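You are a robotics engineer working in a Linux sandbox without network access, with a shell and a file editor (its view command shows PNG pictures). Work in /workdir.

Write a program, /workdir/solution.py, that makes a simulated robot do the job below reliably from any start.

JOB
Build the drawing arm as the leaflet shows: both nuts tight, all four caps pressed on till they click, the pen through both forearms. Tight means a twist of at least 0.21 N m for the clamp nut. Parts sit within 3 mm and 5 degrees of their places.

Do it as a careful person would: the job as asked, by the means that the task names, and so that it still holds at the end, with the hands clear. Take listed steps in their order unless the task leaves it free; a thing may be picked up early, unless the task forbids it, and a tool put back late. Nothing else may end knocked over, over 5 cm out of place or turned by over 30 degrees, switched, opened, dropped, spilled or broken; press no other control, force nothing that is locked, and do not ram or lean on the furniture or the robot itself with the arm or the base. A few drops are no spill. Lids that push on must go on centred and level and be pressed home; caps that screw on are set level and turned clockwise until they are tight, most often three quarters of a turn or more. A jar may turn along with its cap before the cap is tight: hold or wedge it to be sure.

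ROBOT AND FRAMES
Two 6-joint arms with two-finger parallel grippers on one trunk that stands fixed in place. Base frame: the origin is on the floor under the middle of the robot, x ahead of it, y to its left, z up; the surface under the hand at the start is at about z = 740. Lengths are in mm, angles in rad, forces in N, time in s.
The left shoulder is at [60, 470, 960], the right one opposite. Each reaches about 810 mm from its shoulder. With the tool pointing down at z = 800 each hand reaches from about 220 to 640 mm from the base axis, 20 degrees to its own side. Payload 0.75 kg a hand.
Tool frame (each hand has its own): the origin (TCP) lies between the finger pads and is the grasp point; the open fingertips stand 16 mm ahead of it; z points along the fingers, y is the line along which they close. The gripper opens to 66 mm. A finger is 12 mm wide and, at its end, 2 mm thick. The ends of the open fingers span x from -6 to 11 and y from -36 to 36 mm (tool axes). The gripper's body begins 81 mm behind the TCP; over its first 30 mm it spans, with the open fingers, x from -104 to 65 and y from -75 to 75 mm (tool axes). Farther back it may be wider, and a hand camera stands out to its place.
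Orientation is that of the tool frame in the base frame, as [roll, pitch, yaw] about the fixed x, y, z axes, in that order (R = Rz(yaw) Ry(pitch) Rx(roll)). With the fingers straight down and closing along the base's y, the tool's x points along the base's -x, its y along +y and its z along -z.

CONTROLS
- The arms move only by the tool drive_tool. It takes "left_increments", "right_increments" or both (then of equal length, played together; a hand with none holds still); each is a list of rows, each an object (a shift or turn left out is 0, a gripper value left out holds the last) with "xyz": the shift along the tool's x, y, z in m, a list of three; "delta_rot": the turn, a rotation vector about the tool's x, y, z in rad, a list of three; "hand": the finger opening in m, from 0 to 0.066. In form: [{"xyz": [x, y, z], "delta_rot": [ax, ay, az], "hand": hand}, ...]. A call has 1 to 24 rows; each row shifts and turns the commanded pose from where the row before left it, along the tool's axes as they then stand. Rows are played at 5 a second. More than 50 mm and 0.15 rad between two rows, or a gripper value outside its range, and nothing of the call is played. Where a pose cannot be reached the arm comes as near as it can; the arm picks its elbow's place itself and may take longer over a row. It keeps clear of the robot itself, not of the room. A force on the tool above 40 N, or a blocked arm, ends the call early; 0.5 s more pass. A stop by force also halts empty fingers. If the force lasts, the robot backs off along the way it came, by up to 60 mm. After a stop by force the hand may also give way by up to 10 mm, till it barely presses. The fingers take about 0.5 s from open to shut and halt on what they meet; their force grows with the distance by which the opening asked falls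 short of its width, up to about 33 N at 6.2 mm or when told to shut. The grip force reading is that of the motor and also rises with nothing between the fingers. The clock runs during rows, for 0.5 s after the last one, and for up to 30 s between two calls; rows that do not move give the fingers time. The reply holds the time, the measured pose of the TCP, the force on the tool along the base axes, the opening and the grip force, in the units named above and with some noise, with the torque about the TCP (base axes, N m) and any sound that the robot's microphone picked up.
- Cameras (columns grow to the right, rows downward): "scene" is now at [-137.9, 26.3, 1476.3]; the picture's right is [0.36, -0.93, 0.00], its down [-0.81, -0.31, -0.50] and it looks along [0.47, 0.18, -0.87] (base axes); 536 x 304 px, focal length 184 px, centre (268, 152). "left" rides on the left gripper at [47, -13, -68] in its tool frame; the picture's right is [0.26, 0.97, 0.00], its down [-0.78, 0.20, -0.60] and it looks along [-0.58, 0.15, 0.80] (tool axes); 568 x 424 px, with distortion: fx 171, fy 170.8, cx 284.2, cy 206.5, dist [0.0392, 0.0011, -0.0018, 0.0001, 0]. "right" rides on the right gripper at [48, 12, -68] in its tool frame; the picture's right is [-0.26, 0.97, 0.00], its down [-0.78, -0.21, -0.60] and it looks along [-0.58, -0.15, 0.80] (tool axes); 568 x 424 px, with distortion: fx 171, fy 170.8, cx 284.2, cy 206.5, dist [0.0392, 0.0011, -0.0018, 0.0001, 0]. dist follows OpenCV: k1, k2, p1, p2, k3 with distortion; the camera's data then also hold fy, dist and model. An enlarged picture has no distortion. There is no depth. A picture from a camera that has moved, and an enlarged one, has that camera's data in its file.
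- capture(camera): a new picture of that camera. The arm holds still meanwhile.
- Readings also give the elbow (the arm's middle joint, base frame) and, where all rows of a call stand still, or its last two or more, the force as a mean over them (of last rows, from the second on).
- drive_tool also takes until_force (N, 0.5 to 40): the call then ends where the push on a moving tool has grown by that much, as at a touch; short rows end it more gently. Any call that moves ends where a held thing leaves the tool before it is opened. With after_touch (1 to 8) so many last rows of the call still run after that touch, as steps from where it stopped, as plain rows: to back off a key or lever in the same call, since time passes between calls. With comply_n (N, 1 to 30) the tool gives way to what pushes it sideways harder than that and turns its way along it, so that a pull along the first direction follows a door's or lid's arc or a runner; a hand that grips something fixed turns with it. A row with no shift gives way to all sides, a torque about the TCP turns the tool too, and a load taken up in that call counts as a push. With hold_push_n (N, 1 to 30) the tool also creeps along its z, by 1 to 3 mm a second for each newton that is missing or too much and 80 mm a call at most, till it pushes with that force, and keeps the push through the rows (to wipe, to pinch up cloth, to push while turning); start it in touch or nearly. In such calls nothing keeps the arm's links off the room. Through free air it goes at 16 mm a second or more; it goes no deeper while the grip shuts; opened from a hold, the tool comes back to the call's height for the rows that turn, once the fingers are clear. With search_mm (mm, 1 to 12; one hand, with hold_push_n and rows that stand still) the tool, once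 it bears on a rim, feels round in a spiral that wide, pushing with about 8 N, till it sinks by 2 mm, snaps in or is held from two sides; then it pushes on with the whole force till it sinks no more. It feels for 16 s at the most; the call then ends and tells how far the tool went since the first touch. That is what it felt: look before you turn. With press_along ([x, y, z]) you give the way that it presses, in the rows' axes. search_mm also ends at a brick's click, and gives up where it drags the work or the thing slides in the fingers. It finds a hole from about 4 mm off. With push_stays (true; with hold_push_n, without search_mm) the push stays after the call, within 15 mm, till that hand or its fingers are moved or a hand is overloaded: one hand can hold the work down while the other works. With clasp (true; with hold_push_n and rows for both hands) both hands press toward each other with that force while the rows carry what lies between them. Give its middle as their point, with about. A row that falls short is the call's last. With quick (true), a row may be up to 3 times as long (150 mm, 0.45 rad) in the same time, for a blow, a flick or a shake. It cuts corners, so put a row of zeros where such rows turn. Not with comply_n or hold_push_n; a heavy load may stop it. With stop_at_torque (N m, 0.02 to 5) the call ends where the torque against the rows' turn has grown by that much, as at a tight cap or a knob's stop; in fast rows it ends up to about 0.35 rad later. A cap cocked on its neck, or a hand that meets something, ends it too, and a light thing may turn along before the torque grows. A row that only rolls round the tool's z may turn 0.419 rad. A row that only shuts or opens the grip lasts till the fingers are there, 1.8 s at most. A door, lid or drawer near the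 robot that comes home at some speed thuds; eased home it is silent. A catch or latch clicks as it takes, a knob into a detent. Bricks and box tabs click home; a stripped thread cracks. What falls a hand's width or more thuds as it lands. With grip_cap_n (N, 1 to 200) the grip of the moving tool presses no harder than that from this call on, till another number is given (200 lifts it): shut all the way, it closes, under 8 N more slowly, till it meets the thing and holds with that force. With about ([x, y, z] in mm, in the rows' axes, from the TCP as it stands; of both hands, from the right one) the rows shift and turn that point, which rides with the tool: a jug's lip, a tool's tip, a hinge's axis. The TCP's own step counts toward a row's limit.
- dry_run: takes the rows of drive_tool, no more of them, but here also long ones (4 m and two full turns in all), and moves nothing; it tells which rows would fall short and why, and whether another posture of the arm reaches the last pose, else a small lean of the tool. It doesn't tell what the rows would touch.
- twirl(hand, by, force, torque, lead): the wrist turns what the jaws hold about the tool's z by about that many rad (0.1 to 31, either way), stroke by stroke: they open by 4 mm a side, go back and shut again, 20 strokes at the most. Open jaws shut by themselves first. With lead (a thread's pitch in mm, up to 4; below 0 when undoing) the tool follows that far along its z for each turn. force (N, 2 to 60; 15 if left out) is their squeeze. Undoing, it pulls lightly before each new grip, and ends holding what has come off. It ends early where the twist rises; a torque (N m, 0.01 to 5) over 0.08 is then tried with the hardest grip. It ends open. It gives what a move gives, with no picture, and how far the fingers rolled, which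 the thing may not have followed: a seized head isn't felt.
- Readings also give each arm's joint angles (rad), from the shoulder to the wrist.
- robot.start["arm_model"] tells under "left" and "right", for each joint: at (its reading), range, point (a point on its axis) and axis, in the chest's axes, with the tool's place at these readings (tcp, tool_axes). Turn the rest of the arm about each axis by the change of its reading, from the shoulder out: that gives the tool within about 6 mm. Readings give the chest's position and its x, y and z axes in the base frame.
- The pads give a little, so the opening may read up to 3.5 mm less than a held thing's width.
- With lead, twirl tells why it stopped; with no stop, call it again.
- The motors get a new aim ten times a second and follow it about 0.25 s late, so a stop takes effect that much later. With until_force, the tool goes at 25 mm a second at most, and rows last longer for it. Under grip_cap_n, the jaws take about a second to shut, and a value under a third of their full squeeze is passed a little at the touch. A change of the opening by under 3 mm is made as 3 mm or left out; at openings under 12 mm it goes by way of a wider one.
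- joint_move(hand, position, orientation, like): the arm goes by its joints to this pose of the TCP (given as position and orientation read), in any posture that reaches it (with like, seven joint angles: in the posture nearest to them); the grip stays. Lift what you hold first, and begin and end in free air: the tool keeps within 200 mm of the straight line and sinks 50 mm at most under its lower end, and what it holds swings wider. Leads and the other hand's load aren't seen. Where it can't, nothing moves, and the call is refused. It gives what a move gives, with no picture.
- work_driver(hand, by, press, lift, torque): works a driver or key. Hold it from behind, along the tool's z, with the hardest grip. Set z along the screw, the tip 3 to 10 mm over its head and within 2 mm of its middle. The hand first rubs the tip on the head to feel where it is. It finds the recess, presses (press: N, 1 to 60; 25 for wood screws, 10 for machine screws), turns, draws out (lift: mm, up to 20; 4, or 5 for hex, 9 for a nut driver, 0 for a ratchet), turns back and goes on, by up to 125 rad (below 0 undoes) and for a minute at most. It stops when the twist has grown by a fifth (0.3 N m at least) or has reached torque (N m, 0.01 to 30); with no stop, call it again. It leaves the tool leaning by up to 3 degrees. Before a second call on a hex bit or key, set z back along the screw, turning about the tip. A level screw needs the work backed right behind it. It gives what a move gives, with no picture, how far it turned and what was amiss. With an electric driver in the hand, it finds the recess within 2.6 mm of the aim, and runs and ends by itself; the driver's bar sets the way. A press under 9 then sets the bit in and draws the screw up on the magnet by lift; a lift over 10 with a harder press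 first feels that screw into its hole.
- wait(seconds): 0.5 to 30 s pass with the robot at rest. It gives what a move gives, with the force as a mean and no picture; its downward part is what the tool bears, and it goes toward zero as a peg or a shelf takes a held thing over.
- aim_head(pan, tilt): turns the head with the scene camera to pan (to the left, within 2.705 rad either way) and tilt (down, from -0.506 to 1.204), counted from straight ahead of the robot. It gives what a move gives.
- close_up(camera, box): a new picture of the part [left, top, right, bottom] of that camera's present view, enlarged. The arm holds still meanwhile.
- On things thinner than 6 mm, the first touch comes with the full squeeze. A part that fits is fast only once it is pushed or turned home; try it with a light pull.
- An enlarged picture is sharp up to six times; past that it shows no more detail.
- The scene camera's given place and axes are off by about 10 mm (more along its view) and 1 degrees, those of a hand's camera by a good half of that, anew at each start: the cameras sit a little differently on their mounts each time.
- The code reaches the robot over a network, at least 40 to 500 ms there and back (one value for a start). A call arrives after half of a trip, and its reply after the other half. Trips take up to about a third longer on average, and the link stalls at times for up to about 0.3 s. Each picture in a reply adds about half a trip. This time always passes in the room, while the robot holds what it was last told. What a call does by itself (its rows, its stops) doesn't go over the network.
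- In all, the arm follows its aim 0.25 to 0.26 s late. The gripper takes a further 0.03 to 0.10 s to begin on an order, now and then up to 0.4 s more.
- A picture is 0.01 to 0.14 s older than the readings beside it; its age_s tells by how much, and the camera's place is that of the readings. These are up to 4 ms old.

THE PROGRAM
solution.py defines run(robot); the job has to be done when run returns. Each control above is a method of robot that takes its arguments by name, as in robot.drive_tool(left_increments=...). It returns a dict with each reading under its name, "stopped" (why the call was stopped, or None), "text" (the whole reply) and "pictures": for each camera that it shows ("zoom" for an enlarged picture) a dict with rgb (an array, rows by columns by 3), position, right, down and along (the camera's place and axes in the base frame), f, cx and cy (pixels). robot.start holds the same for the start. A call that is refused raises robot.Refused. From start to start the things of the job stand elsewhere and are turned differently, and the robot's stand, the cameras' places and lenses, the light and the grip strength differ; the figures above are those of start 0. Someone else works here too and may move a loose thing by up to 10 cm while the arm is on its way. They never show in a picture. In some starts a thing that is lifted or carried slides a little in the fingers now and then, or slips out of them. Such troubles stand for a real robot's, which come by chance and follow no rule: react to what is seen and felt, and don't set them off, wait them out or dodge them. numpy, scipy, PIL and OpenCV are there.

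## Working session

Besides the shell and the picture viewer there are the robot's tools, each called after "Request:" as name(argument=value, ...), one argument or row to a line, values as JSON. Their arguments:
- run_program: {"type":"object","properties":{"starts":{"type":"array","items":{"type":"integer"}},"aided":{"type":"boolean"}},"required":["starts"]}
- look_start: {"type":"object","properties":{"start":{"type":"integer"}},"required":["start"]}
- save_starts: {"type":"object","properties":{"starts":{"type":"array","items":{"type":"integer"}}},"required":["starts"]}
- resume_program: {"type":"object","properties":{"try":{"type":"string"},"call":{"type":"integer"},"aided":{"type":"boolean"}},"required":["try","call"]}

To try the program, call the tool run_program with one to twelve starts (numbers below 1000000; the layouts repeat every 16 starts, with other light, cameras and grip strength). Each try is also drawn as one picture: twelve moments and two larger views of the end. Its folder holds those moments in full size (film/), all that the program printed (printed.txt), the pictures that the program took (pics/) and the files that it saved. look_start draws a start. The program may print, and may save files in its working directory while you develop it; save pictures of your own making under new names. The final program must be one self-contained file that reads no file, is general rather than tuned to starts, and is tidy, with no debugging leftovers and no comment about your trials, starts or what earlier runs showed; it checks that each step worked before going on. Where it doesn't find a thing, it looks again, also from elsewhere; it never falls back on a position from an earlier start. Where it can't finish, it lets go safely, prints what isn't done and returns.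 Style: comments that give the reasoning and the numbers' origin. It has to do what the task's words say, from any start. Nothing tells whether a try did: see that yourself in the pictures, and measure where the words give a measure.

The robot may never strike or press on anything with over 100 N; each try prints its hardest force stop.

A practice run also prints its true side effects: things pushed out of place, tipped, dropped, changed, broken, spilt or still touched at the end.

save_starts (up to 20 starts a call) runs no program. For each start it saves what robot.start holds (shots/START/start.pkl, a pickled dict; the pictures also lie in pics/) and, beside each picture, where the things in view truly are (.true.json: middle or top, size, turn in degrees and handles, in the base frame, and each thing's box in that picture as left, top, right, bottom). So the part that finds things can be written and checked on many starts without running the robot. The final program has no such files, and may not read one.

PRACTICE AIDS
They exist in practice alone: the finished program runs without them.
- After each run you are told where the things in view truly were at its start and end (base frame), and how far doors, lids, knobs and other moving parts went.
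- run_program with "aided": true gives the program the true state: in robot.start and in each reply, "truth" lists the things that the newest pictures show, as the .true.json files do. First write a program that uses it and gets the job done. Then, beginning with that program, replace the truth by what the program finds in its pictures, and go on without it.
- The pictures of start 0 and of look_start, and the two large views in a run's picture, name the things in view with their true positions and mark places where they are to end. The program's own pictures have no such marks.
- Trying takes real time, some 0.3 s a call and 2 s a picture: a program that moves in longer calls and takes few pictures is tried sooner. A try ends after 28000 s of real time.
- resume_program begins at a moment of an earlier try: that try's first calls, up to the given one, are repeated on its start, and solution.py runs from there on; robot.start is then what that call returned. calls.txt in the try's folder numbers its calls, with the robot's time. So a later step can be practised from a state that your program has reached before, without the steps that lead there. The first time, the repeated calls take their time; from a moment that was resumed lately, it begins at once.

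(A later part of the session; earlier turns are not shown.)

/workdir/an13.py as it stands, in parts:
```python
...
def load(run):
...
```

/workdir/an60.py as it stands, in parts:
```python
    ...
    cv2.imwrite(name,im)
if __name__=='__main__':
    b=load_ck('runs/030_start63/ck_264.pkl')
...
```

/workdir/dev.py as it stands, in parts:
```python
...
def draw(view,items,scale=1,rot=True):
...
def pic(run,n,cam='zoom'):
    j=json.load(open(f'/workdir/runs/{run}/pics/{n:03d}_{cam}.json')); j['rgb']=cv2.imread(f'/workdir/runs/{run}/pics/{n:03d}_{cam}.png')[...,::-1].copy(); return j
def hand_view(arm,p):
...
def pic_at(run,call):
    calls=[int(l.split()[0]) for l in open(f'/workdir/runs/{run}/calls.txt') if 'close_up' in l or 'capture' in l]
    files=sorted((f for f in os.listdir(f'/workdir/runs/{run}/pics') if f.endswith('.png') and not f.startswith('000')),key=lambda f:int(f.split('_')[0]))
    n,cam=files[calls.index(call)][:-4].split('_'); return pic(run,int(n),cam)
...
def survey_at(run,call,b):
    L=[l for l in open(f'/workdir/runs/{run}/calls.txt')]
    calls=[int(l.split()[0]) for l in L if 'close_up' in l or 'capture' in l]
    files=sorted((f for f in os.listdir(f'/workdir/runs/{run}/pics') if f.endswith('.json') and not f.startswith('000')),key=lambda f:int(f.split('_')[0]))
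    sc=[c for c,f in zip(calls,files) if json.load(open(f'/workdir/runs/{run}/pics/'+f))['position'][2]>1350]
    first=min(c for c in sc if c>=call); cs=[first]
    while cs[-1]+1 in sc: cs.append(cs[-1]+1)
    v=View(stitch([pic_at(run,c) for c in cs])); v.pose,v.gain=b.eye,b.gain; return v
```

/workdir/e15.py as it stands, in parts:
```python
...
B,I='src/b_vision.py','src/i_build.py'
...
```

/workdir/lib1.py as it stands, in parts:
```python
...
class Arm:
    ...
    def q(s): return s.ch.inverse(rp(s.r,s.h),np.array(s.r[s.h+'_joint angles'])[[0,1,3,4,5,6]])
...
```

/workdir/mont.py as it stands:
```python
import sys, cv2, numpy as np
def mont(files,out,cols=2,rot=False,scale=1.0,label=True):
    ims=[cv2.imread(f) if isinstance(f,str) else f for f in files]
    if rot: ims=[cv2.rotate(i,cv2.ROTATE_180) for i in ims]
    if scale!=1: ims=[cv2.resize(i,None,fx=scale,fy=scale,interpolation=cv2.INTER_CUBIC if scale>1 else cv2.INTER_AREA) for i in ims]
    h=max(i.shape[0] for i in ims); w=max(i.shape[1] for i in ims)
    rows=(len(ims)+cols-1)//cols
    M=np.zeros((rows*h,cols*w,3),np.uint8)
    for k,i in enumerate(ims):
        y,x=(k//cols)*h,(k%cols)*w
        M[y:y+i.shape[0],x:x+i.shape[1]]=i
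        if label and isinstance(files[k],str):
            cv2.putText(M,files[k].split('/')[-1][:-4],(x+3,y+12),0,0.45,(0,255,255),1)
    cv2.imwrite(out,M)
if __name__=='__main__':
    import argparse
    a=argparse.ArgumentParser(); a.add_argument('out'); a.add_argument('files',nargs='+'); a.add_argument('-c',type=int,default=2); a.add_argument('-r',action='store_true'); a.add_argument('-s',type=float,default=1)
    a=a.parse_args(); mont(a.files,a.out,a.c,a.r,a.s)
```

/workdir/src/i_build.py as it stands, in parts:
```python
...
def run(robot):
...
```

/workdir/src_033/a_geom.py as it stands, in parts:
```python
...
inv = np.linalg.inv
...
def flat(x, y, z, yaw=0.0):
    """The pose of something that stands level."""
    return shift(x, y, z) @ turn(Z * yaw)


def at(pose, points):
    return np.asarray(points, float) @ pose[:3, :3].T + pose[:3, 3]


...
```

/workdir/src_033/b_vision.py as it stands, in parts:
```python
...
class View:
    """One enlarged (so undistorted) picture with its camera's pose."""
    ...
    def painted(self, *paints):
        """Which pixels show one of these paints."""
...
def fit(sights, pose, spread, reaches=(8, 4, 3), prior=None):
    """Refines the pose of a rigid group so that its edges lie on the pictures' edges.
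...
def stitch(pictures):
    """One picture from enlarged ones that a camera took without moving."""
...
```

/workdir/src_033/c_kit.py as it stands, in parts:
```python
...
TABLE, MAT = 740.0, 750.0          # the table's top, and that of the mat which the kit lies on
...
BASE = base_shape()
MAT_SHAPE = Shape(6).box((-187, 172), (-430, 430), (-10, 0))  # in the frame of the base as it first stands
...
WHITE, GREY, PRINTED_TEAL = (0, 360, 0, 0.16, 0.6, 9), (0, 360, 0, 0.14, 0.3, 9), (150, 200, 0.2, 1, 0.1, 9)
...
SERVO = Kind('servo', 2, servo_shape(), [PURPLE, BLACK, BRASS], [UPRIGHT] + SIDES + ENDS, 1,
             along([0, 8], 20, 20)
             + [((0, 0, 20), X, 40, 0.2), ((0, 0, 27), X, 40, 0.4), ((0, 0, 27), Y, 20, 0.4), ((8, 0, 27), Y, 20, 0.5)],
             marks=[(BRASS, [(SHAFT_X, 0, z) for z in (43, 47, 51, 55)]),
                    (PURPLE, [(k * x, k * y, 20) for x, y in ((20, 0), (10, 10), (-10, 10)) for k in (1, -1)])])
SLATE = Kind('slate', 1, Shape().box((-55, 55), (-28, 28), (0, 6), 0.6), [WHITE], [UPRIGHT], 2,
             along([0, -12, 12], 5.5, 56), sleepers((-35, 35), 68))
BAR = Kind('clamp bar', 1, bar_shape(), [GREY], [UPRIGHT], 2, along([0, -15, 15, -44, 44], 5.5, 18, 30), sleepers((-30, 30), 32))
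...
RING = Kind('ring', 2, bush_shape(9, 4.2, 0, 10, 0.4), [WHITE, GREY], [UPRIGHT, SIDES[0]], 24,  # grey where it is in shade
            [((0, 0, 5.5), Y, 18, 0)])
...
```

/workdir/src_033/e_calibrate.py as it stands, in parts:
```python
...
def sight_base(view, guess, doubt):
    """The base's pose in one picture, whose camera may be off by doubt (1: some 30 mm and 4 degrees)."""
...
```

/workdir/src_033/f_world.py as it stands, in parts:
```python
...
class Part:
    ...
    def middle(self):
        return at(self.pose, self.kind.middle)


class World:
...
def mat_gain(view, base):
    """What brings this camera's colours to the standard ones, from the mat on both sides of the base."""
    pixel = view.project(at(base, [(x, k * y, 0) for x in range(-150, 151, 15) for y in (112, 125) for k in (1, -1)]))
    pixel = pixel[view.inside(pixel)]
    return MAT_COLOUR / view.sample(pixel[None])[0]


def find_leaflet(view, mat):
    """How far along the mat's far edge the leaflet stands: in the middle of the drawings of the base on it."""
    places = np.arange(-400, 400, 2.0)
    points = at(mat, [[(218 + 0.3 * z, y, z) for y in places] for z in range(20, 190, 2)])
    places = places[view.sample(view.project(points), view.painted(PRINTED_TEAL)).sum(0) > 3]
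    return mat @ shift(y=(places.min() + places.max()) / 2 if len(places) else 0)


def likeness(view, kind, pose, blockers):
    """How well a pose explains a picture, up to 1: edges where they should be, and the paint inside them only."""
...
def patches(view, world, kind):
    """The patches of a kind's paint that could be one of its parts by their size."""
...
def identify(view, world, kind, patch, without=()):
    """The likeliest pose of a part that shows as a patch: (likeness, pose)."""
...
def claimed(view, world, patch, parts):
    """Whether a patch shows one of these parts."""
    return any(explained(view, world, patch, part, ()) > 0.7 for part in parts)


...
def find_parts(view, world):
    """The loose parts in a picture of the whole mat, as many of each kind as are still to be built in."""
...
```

View /tmp/m.png

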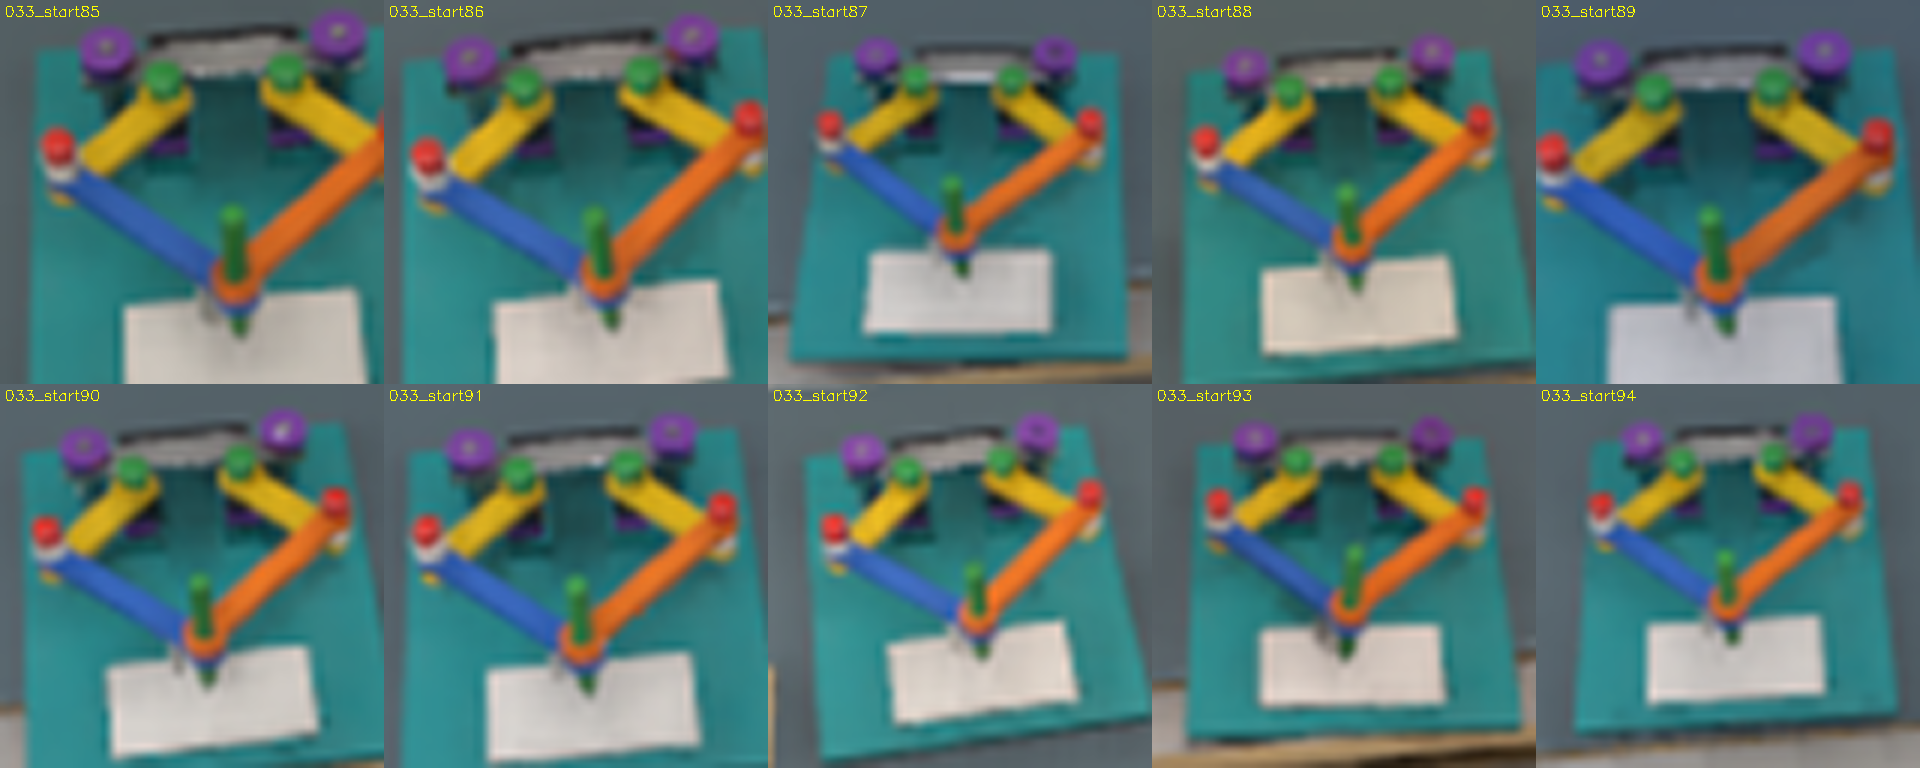

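View /tmp/s.png

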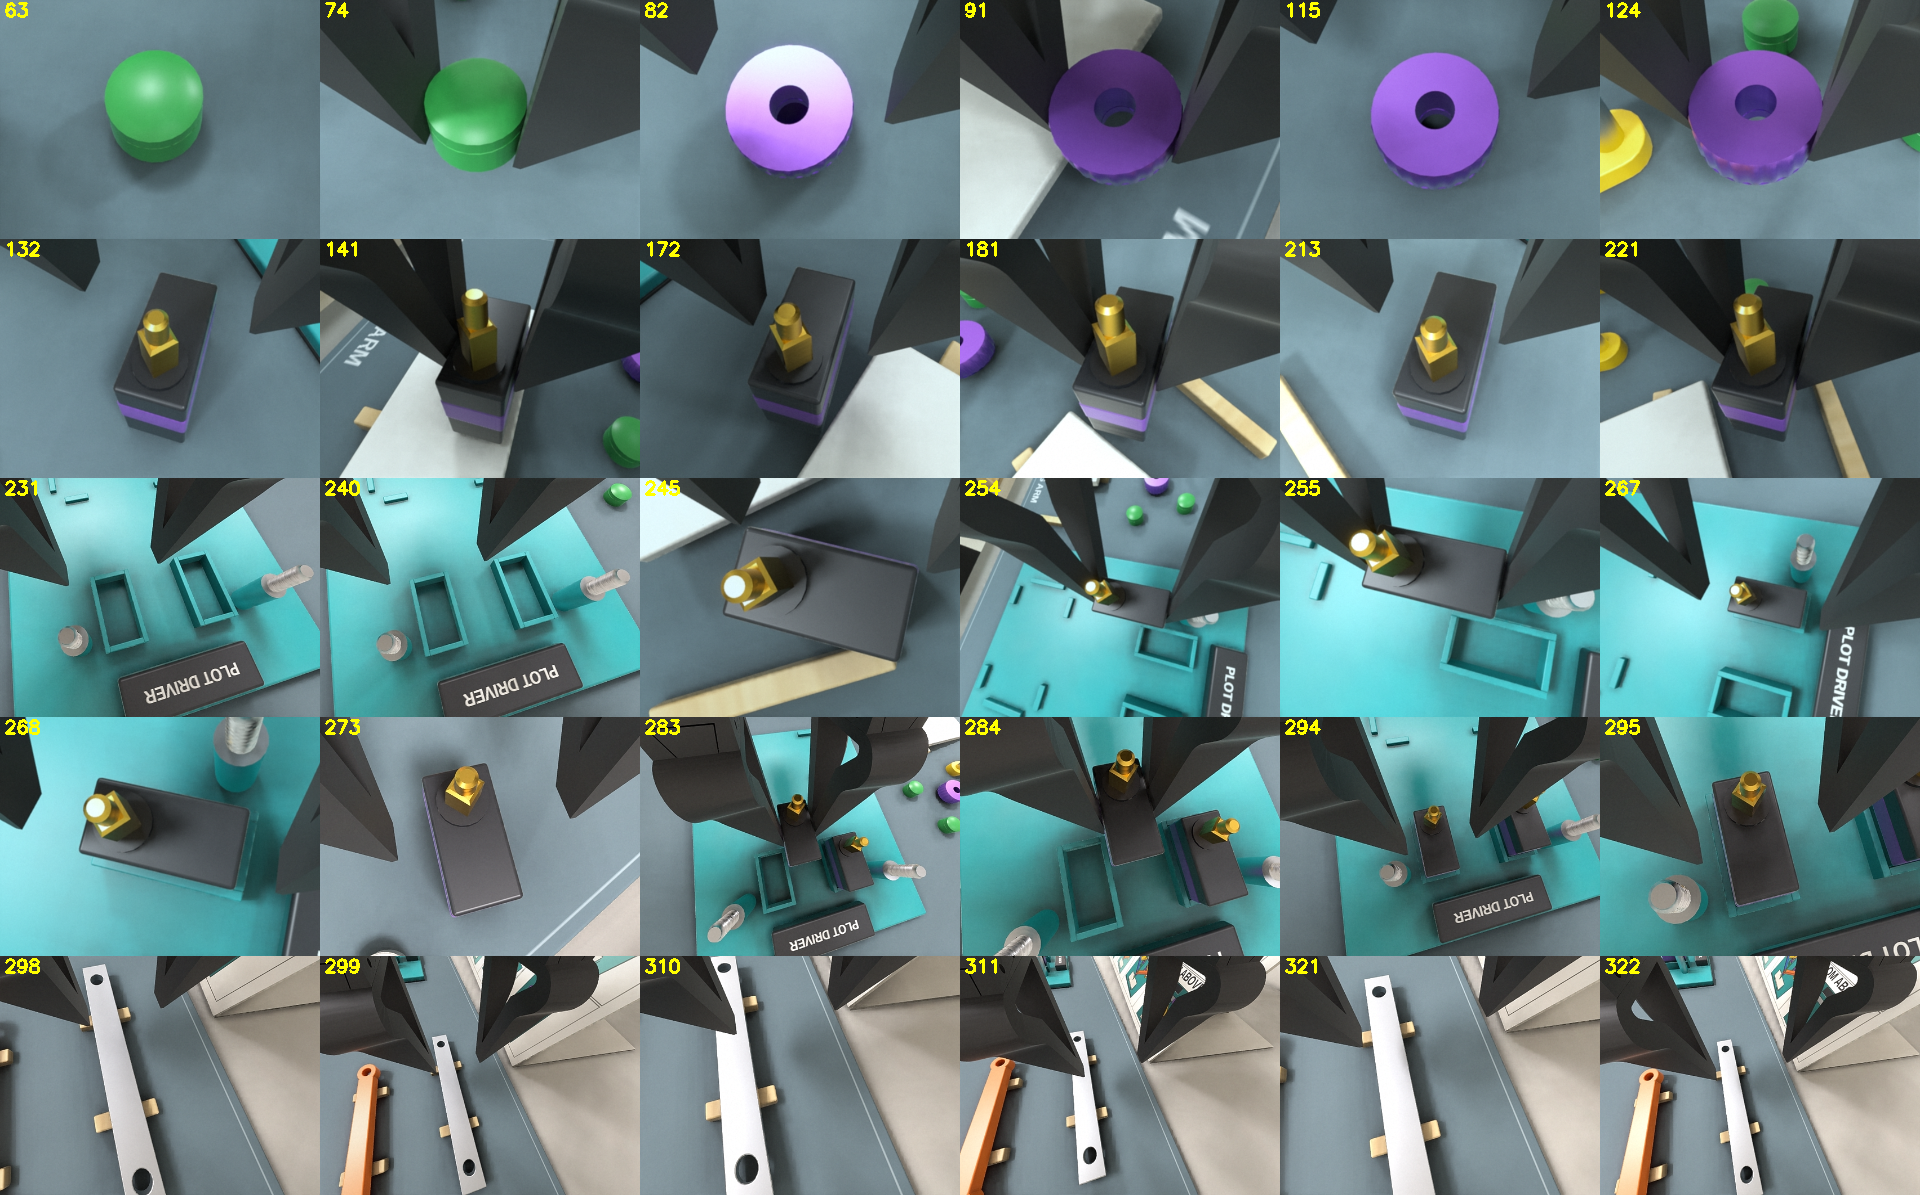

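```bash
cd /workdir && cat > an76.py <<'E'
from dev import *
import dev,time
BS={0:(465,50),6:(465,50),9:(465,50),11:(465,50),1:(465,0),2:(465,0),3:(515,-100),4:(515,-50),5:(465,-50),14:(465,-50),7:(515,0),10:(515,0),8:(465,-100),12:(415,-100),13:(565,-150),15:(565,-50)}
def first_survey(run):
    n=int(run.split('start')[1]); B=BS[n%16]; base=flat(B[0]+7.5,B[1],MAT,0)
    calls=[int(l.split()[0]) for l in open(f'runs/{run}/calls.txt') if 'close_up' in l or 'capture' in l]
    files=sorted((f for f in os.listdir(f'runs/{run}/pics') if f.endswith('.json') and not f.startswith('000')),key=lambda f:int(f.split('_')[0]))
    sc=[c for c,f in zip(calls,files) if c<90 and json.load(open(f'runs/{run}/pics/'+f))['position'][2]>1350]
    cs=[min(c for c in sc if c>30)]
    while cs[-1]+1 in sc: cs.append(cs[-1]+1)
    view=View(stitch([pic_at(run,c) for c in cs])); w=World(base)
    seen=sight_base(view,w.base,0.5)[0]
    seen=fit([(view,shape,np.eye(4),()) for shape in (BASE,MAT_SHAPE)],seen,(10,10,10,.02,.02,.02),(12,8,4,3))[0]
    gain,eye=np.median(mat_gain(view,seen),0),w.base@inv(seen)@view.pose
    wide=View(pic_at(run,max(c for c in sc if c<30 and files[calls.index(c)].endswith('scene.json'))),gain); wide.pose=eye
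    w.leaflet=find_leaflet(wide,w.mat)
    view.pose,view.gain=eye,gain
    return view,w
if __name__=='__main__':
    view,w=first_survey(sys.argv[1])
    parts=find_parts(view,w)
    for p in parts: print(p.kind.name,p.middle.round(),round(likeness(view,p.kind,p.pose,()),2))
    for kind in (SLATE,BAR):
        for p in patches(view,w,kind):
            if not claimed(view,w,p,[q for q in parts if q.kind not in (SLATE,BAR,SERVO,RING)]):
                s,pose=identify(view,w,kind,p); print('  ',kind.name,p.pixel.round(),round(s,2),at(pose,kind.middle).round())
    m=view.painted(WHITE)
    cv2.imwrite('/tmp/m.png',np.vstack([draw(view,[(p.shape,p.pose) for p in parts]),cv2.rotate(cv2.cvtColor(m*255,cv2.COLOR_GRAY2BGR),cv2.ROTATE_180)]))
E
timeout 250 python3 an76.py 033_start92
```

```text
upper arm [436. 250. 768.] 0.84
upper arm [381. 250. 768.] 0.82
footed forearm [517. 234. 775.] 0.91
plain forearm [ 445. -354.  763.] 0.89
elbow cap [ 306. -402.  756.] 0.95
elbow cap [ 374. -559.  746.] 0.93
shaft cap [452. 160. 756.] 0.94
shaft cap [313.  38. 756.] 0.93
pen [ 523. -470.  802.] 0.82
nut [ 445. -471.  757.] 0.95
nut [498.  65. 757.] 0.94
slate [ 545. -327.  761.] 0.59
servo [409.  55. 780.] 0.87
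servo [ 283. -297.  780.] 0.79
ring [ 370. -401.  755.] 0.86
ring [ 265. -252.  755.] 0.83
   slate [825. 126.] 0.59 [ 545. -338.  761.]
   slate [1369.  430.] 0.4 [ 161. -732.  761.]
   slate [818.  76.] 0.54 [ 634. -359.  761.]
   slate [528. 102.] 0.38 [605. -32. 761.]
   slate [873. 124.] 0.5 [ 545. -378.  761.]
   slate [787. 129.] 0.59 [ 545. -327.  761.]
   clamp bar [819. 128.] 0.89 [ 525. -340.  762.]
   clamp bar [849. 338.] 0.31 [ 268. -290.  762.]
   clamp bar [341. 378.] 0.08 [260. 153. 762.]
   clamp bar [1365.  430.] 0.24 [ 147. -690.  762.]
   clamp bar [821.  74.] 0.34 [ 588. -333.  762.]
   clamp bar [548. 102.] 0.21 [621. -86. 762.]
```

View /tmp/m.png

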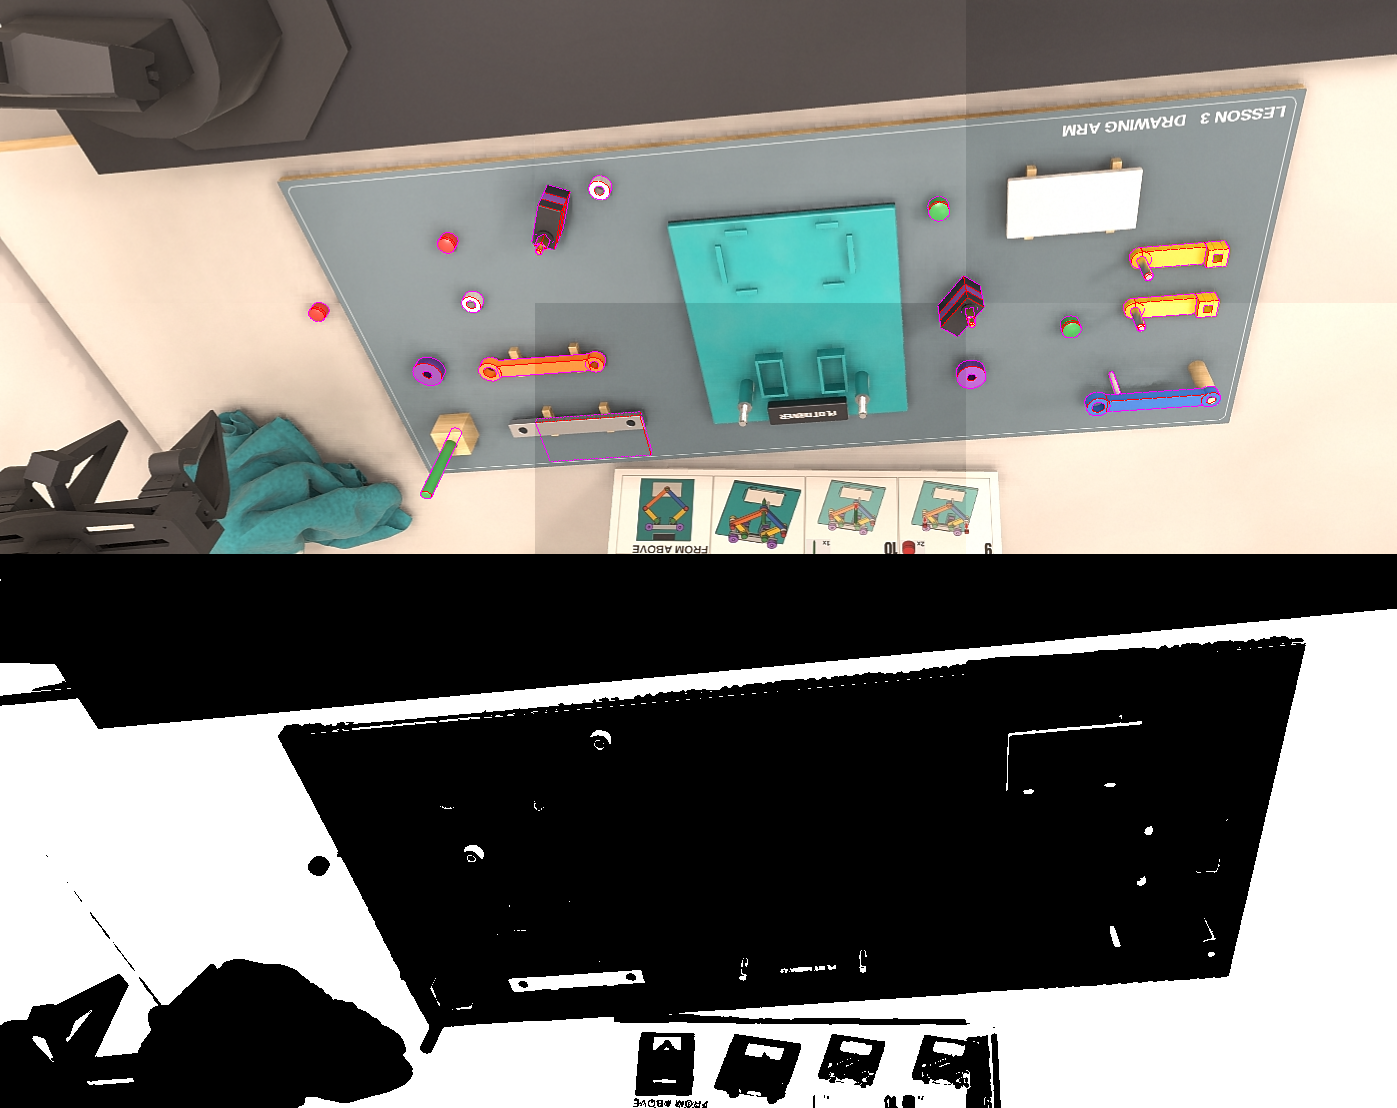

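```bash
cd /workdir && ls && wc -l src/*.py solution.py && cmp solution.py sol_033.py && diff -r src src_033 && echo same
```

```text
an1.py
an10.py
an11.py
an12.py
an13.py
an14.py
an15.py
an16.py
an17.py
an18.py
an19.py
an2.py
an20.py
an21.py
an22.py
an23.py
an24.py
an25.py
an26.py
an3.py
an30.py
an31.py
an32.py
an33.py
an34.py
an35.py
an36.py
an37.py
an38.py
an39.py
an4.py
an40.py
an41.py
an42.py
an43.py
an44.py
an45.py
an46.py
an47.py
an48.py
an49.py
an5.py
an50.py
an51.py
an6.py
an60.py
an61.py
an62.py
an63.py
an64.py
an65.py
an66.py
an67.py
an68.py
an69.py
an7.py
an70.py
an71.py
an72.py
an73.py
an74.py
an75.py
an76.py
an8.py
an9.py
ba0.py
build.py
dev.py
e10.py
e11.py
e12.py
e13.py
e14.py
e15.py
e16.py
e17.py
e2.py
e20.py
e21.py
e22.py
e3.py
e4.py
e5.py
e6.py
e7.py
e8.py
e9.py
ed.py
endfilm.py
endpics.py
final.py
last.sh
lg.sh
lib0.py
lib1.py
m_base.py
m_parts.py
mock.py
mockall.sh
mont.py
old_chain.py
pics
plot.py
rec.pkl
runs
seq.py
shots
sol_033.py
solution.py
src
src_025
src_026
src_030
src_031
src_032
src_033
start0
t
tri.py
v
   254 src/a_geom.py
   209 src/b_vision.py
   193 src/c_kit.py
   377 src/d_arm.py
    56 src/e_calibrate.py
   307 src/f_world.py
   273 src/g_plan.py
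   338 src/h_work.py
   609 src/i_build.py
  2611 solution.py
  5227 total
same
```

```bash
cd /workdir && cat src/b_vision.py
```

```text
# ----------------------------------------------------------------------------------------------
# Pictures, and fitting shapes to the edges in them.
# ----------------------------------------------------------------------------------------------

class View:
    """One enlarged (so undistorted) picture with its camera's pose."""

    def __init__(self, picture, gain=1.0):
        self.rgb, self.gain = picture['rgb'], gain
        self.f, self.centre = picture['f'], np.array([picture['cx'], picture['cy']])
        self.size = np.array(self.rgb.shape[1::-1])
        self.pose = camera_pose(picture)
        self.smooth = cv2.GaussianBlur(self.rgb.astype(np.float32), (0, 0), 0.8)
        self.blockers = []  # (shape, pose, margin) of what rides with the camera
        self.responses = {}

    def pixels(self, points):
        """Pixel places of points given in the camera's frame."""
        return self.centre + self.f * points[..., :2] / np.maximum(points[..., 2:], 1.0)

    def project(self, points):
        return self.pixels(at(inv(self.pose), points))

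    def rays(self, pixel):
        pixel = np.asarray(pixel, float)
        return np.concatenate([(pixel - self.centre) / self.f, np.ones_like(pixel[..., :1])], -1) @ self.pose[:3, :3].T

    def shows(self, pixel, shape, pose):
        """Which pixels look at a shape."""
        eye = self.pose[:3, 3]
        return shape.hides(at(inv(pose), eye + 3000 * self.rays(pixel)), at(inv(pose), eye), 0)

    def on_level(self, pixel, height):
        """Where the rays through these pixels meet a level plane."""
        way = self.rays(pixel)
        return self.pose[:3, 3] + way * (height - self.pose[2, 3]) / way[..., 2:]

    def inside(self, pixel, margin=3):
        return ((pixel > margin) & (pixel < self.size - 1 - margin)).all(-1)

    def sample(self, pixel, image=None):
        pixel = pixel.astype(np.float32)
        return cv2.remap(self.smooth if image is None else image, pixel[..., 0], pixel[..., 1],
                         cv2.INTER_LINEAR, borderMode=cv2.BORDER_REPLICATE)

    def hsv(self):
        return cv2.cvtColor((self.smooth * self.gain / 255).astype(np.float32), cv2.COLOR_RGB2HSV)

    def painted(self, *paints):
        """Which pixels show one of these paints."""
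        if paints not in self.responses:
            hue, saturation, value = np.moveaxis(self.hsv, 2, 0)
            self.responses[paints] = np.any([((hue - h0) % 360 <= h1 - h0) & (saturation >= s0) & (saturation <= s1)
                                             & (value >= v0) & (value <= v1)
                                             for h0, h1, s0, s1, v0, v1 in paints], 0).astype(np.uint8)
        return self.responses[paints]


def camera_pose(picture):
    axes = np.array([picture['right'], picture['down'], picture['along']]).T
    return frame(picture['position'], Rotation.from_matrix(axes).as_matrix())


def edge_samples(view, shape, pose, blockers=()):
    """Visible edge samples: points in the shape's frame, pixels, outward pixel normals, outline flags."""
    to_camera = inv(view.pose) @ pose
    point, tangent, outline = shape.seen_edges(inv(to_camera)[:3, 3])
    seen = at(to_camera, point)
    pixel = view.pixels(seen)
    along = view.pixels(at(to_camera, point + 0.1 * tangent)) - pixel
    # An edge that points nearly at the camera is too short in the picture to be measured.
    keep = view.inside(pixel) & (seen[:, 2] > 10) & (np.linalg.norm(along, axis=1) > 0.025 * view.f / seen[:, 2])
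    for other, other_pose, margin in [*view.blockers, *blockers]:
        index = np.flatnonzero(keep)
        keep[index] = ~other.hides(at(inv(other_pose) @ pose, point[index]),
                                   at(inv(other_pose), view.pose[:3, 3]), margin)
    normal = unit(along[:, ::-1] * [-1, 1])
    return point[keep], pixel[keep], normal[keep], outline[keep]


def edge_candidates(view, pixel, normal, reach):
    """The four clearest colour steps along each normal: their offsets (px) and strengths (0 to 1)."""
    offsets = np.arange(-reach - 2, reach + 3, 1.0)
    line = pixel[:, None] + offsets[:, None] * normal[:, None]
    side = normal[:, None, ::-1] * [1, -1]
    colour = sum(view.sample(line + k * side) for k in (-1.5, 0, 1.5)) / 3
    step = np.linalg.norm(colour[:, 2:] - colour[:, :-2], axis=2)
    # Steps in a dark place are smaller, so they are measured against the brightness there.
    contrast = step / (colour[:, 1:-1].mean(2) + 40)
    a, b, c = step[:, :-2], step[:, 1:-1], step[:, 2:]
    peak = (b > a) & (b >= c)
    strength = np.where(peak, contrast[:, 1:-1], 0)
    place = offsets[2:-2] + 0.5 * (a - c) / np.minimum(a - 2 * b + c, -1e-6)
    best = np.argsort(-strength, axis=1)[:, :4]
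    strength = np.take_along_axis(strength, best, 1)
    return np.take_along_axis(place, best, 1), np.clip((strength - 0.03) / 0.15, 0, 1)


def fit(sights, pose, spread, reaches=(8, 4, 3), prior=None):
    """Refines the pose of a rigid group so that its edges lie on the pictures' edges.

    sights: (view, shape, the shape's pose in the group, blockers) for each shape and picture.
    spread: the doubt of the prior pose along and about the group's axes (mm, rad).
    Returns the pose, the share of the edge samples that found an edge within about a pixel, and
    the information (inverse covariance) of the pose in the group's axes.
    """
    prior = pose if prior is None else prior
    stiffness = np.diag(1 / np.square(np.maximum(spread, 1e-5)))
    share, hessian = 0.0, stiffness
    for reach in reaches:
        matches = []
        for view, shape, offset, blockers in sights:
            point, pixel, normal, _ = edge_samples(view, shape, pose @ offset, blockers)
            if len(point):
                matches.append((view, at(offset, point), pixel, normal) + edge_candidates(view, pixel, normal, reach))
        if not matches:
            return pose, 0.0, stiffness
        for width in np.geomspace(max(reach / 2, 1.0), max(reach / 5, 0.6), 5):
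            hessian, gradient = stiffness.copy(), stiffness @ twist(inv(pose) @ prior)
            hits = []
            for view, point, pixel, normal, place, strength in matches:
                to_camera = inv(view.pose) @ pose
                seen = at(to_camera, point)
                miss = place - ((view.pixels(seen) - pixel) * normal).sum(1, keepdims=True)
                weight = strength * np.exp(-0.5 * (miss / width) ** 2)
                hits.append(((strength > 0.05) & (np.abs(miss) < 1.3)).any(1))
                weight /= weight.sum(1, keepdims=True) + 0.15
                slope = np.c_[normal, -(normal * seen[:, :2]).sum(1) / seen[:, 2]] * view.f / seen[:, 2:]
                slope = slope @ to_camera[:3, :3]
                jacobian = np.c_[slope, np.cross(point, slope)]
                # Neighbouring samples share their errors, so each counts as if good to 2 px only.
                hessian += jacobian.T @ (jacobian * weight.sum(1, keepdims=True)) / (2 * max(width, 1)) ** 2
                gradient += jacobian.T @ (weight * miss).sum(1) / (2 * max(width, 1)) ** 2
            pose = pose @ untwist(np.linalg.solve(hessian, gradient))
            share = float(np.concatenate(hits).mean())
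    return pose, share, hessian


def edge_maps(view, step):
    """For eight directions, how clear an edge of that direction lies at or next to each pixel (0 to 1)."""
    if step not in view.responses:
        small = cv2.resize(view.smooth, None, fx=1 / step, fy=1 / step, interpolation=cv2.INTER_AREA)
        across, down = (cv2.Sobel(small, -1, *order) / 4 for order in ((1, 0), (0, 1)))
        maps = []
        for angle in np.arange(8) * np.pi / 8:
            c, s = math.cos(angle), math.sin(angle)
            response = np.linalg.norm(c * across + s * down, axis=2) - np.linalg.norm(c * down - s * across, axis=2)
            response = cv2.dilate(np.clip(response / (small.mean(2) + 40) / 0.2, 0, 1), np.ones((3, 3)))
            maps.append(np.pad(cv2.GaussianBlur(response, (0, 0), 1.2), 64))
        view.responses[step] = maps
    return view.responses[step]


def sector_of(normal):
    return np.round(np.arctan2(normal[:, 1], normal[:, 0]) * 8 / np.pi).astype(int) % 8


def slide(view, shape, pose, reach, blockers=(), level=True):
    """Shifts a shape across the picture, by up to reach mm, to where it lies best on edges: (score, pose).

    It keeps its height, or with level false its distance from the camera.
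    """
    _, pixel, normal, _ = edge_samples(view, shape, pose, blockers)
    if len(pixel) < 10:
        return 0.0, pose
    depth = at(inv(view.pose) @ pose, shape.corners.mean(0))[2]
    step = 1 if np.ptp(pixel, axis=0).max() < 60 else 2
    n = int(np.clip(reach * view.f / depth / step, 1, 60))
    maps, every = edge_maps(view, step), len(pixel) // 300 + 1
    corner = np.round((pixel + 0.5) / step - 0.5).astype(int) + 64 - n
    score = np.mean([maps[k][v:v + 2 * n + 1, u:u + 2 * n + 1]
                     for k, (u, v) in zip(sector_of(normal[::every]), corner[::every])], 0)
    v, u = np.unravel_index(score.argmax(), score.shape)
    move = view.pose[:3, :2] @ [u - n, v - n] * step * depth / view.f
    sight = unit(at(pose, shape.corners.mean(0)) + move - view.pose[:3, 3])
    if level and sight[2] < -0.2:
        move -= sight * move[2] / sight[2]
    return float(score.max()), frame(move) @ pose


def sweep(view, things, pivot, blockers):
    """The level shift (to 30 mm) and turn about a pivot (to 0.2 rad) that puts the edges of some things best on a picture's."""
    points, normals = [], []
    for shape, pose, _ in things:
        point, _, normal, _ = edge_samples(view, shape, pose, [*blockers] + [other for other in things if other[1] is not pose])
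        points, normals = points + [at(pose, point)], normals + [normal]
    every = sum(map(len, points)) // 500 + 1
    points, normals, maps = np.vstack(points)[::every], np.vstack(normals)[::every], np.array(edge_maps(view, 2))
    shifts, found = np.array([(x, y, 0) for x in range(-30, 31, 2) for y in range(-30, 31, 2)]), []
    for yaw in np.arange(-10, 11) * 0.02:
        turned = frame(pivot) @ turn(Z * yaw) @ frame(-pivot)
        pixel = np.clip(view.project(at(turned, points) + shifts[:, None]) / 2 + 64.25, 0, view.size // 2 + 120).astype(int)
        scores = maps[sector_of(normals), pixel[..., 1], pixel[..., 0]].mean(1)
        found.append((scores.max(), frame(shifts[scores.argmax()]) @ turned))
    return max(found, key=score_of)[1]


def stitch(pictures):
    """One picture from enlarged ones that a camera took without moving."""
    f = min(picture['f'] for picture in pictures)
    spans = np.array([(np.array([[0, 0], p['rgb'].shape[1::-1]]) - [p['cx'], p['cy']]) * f / p['f'] for p in pictures])
    centre, size = -spans[:, 0].min(0), (spans[:, 1].max(0) - spans[:, 0].min(0)).astype(int)
    rgb = np.zeros((size[1], size[0], 3), np.uint8)
    for p in pictures:
        scale = f / p['f']
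        warp = np.c_[scale * np.eye(2), centre - scale * np.array([p['cx'], p['cy']])]
        cv2.warpAffine(p['rgb'], warp, tuple(size), rgb, borderMode=cv2.BORDER_TRANSPARENT)
    return {**pictures[0], 'rgb': rgb, 'f': f, 'cx': centre[0], 'cy': centre[1]}
```

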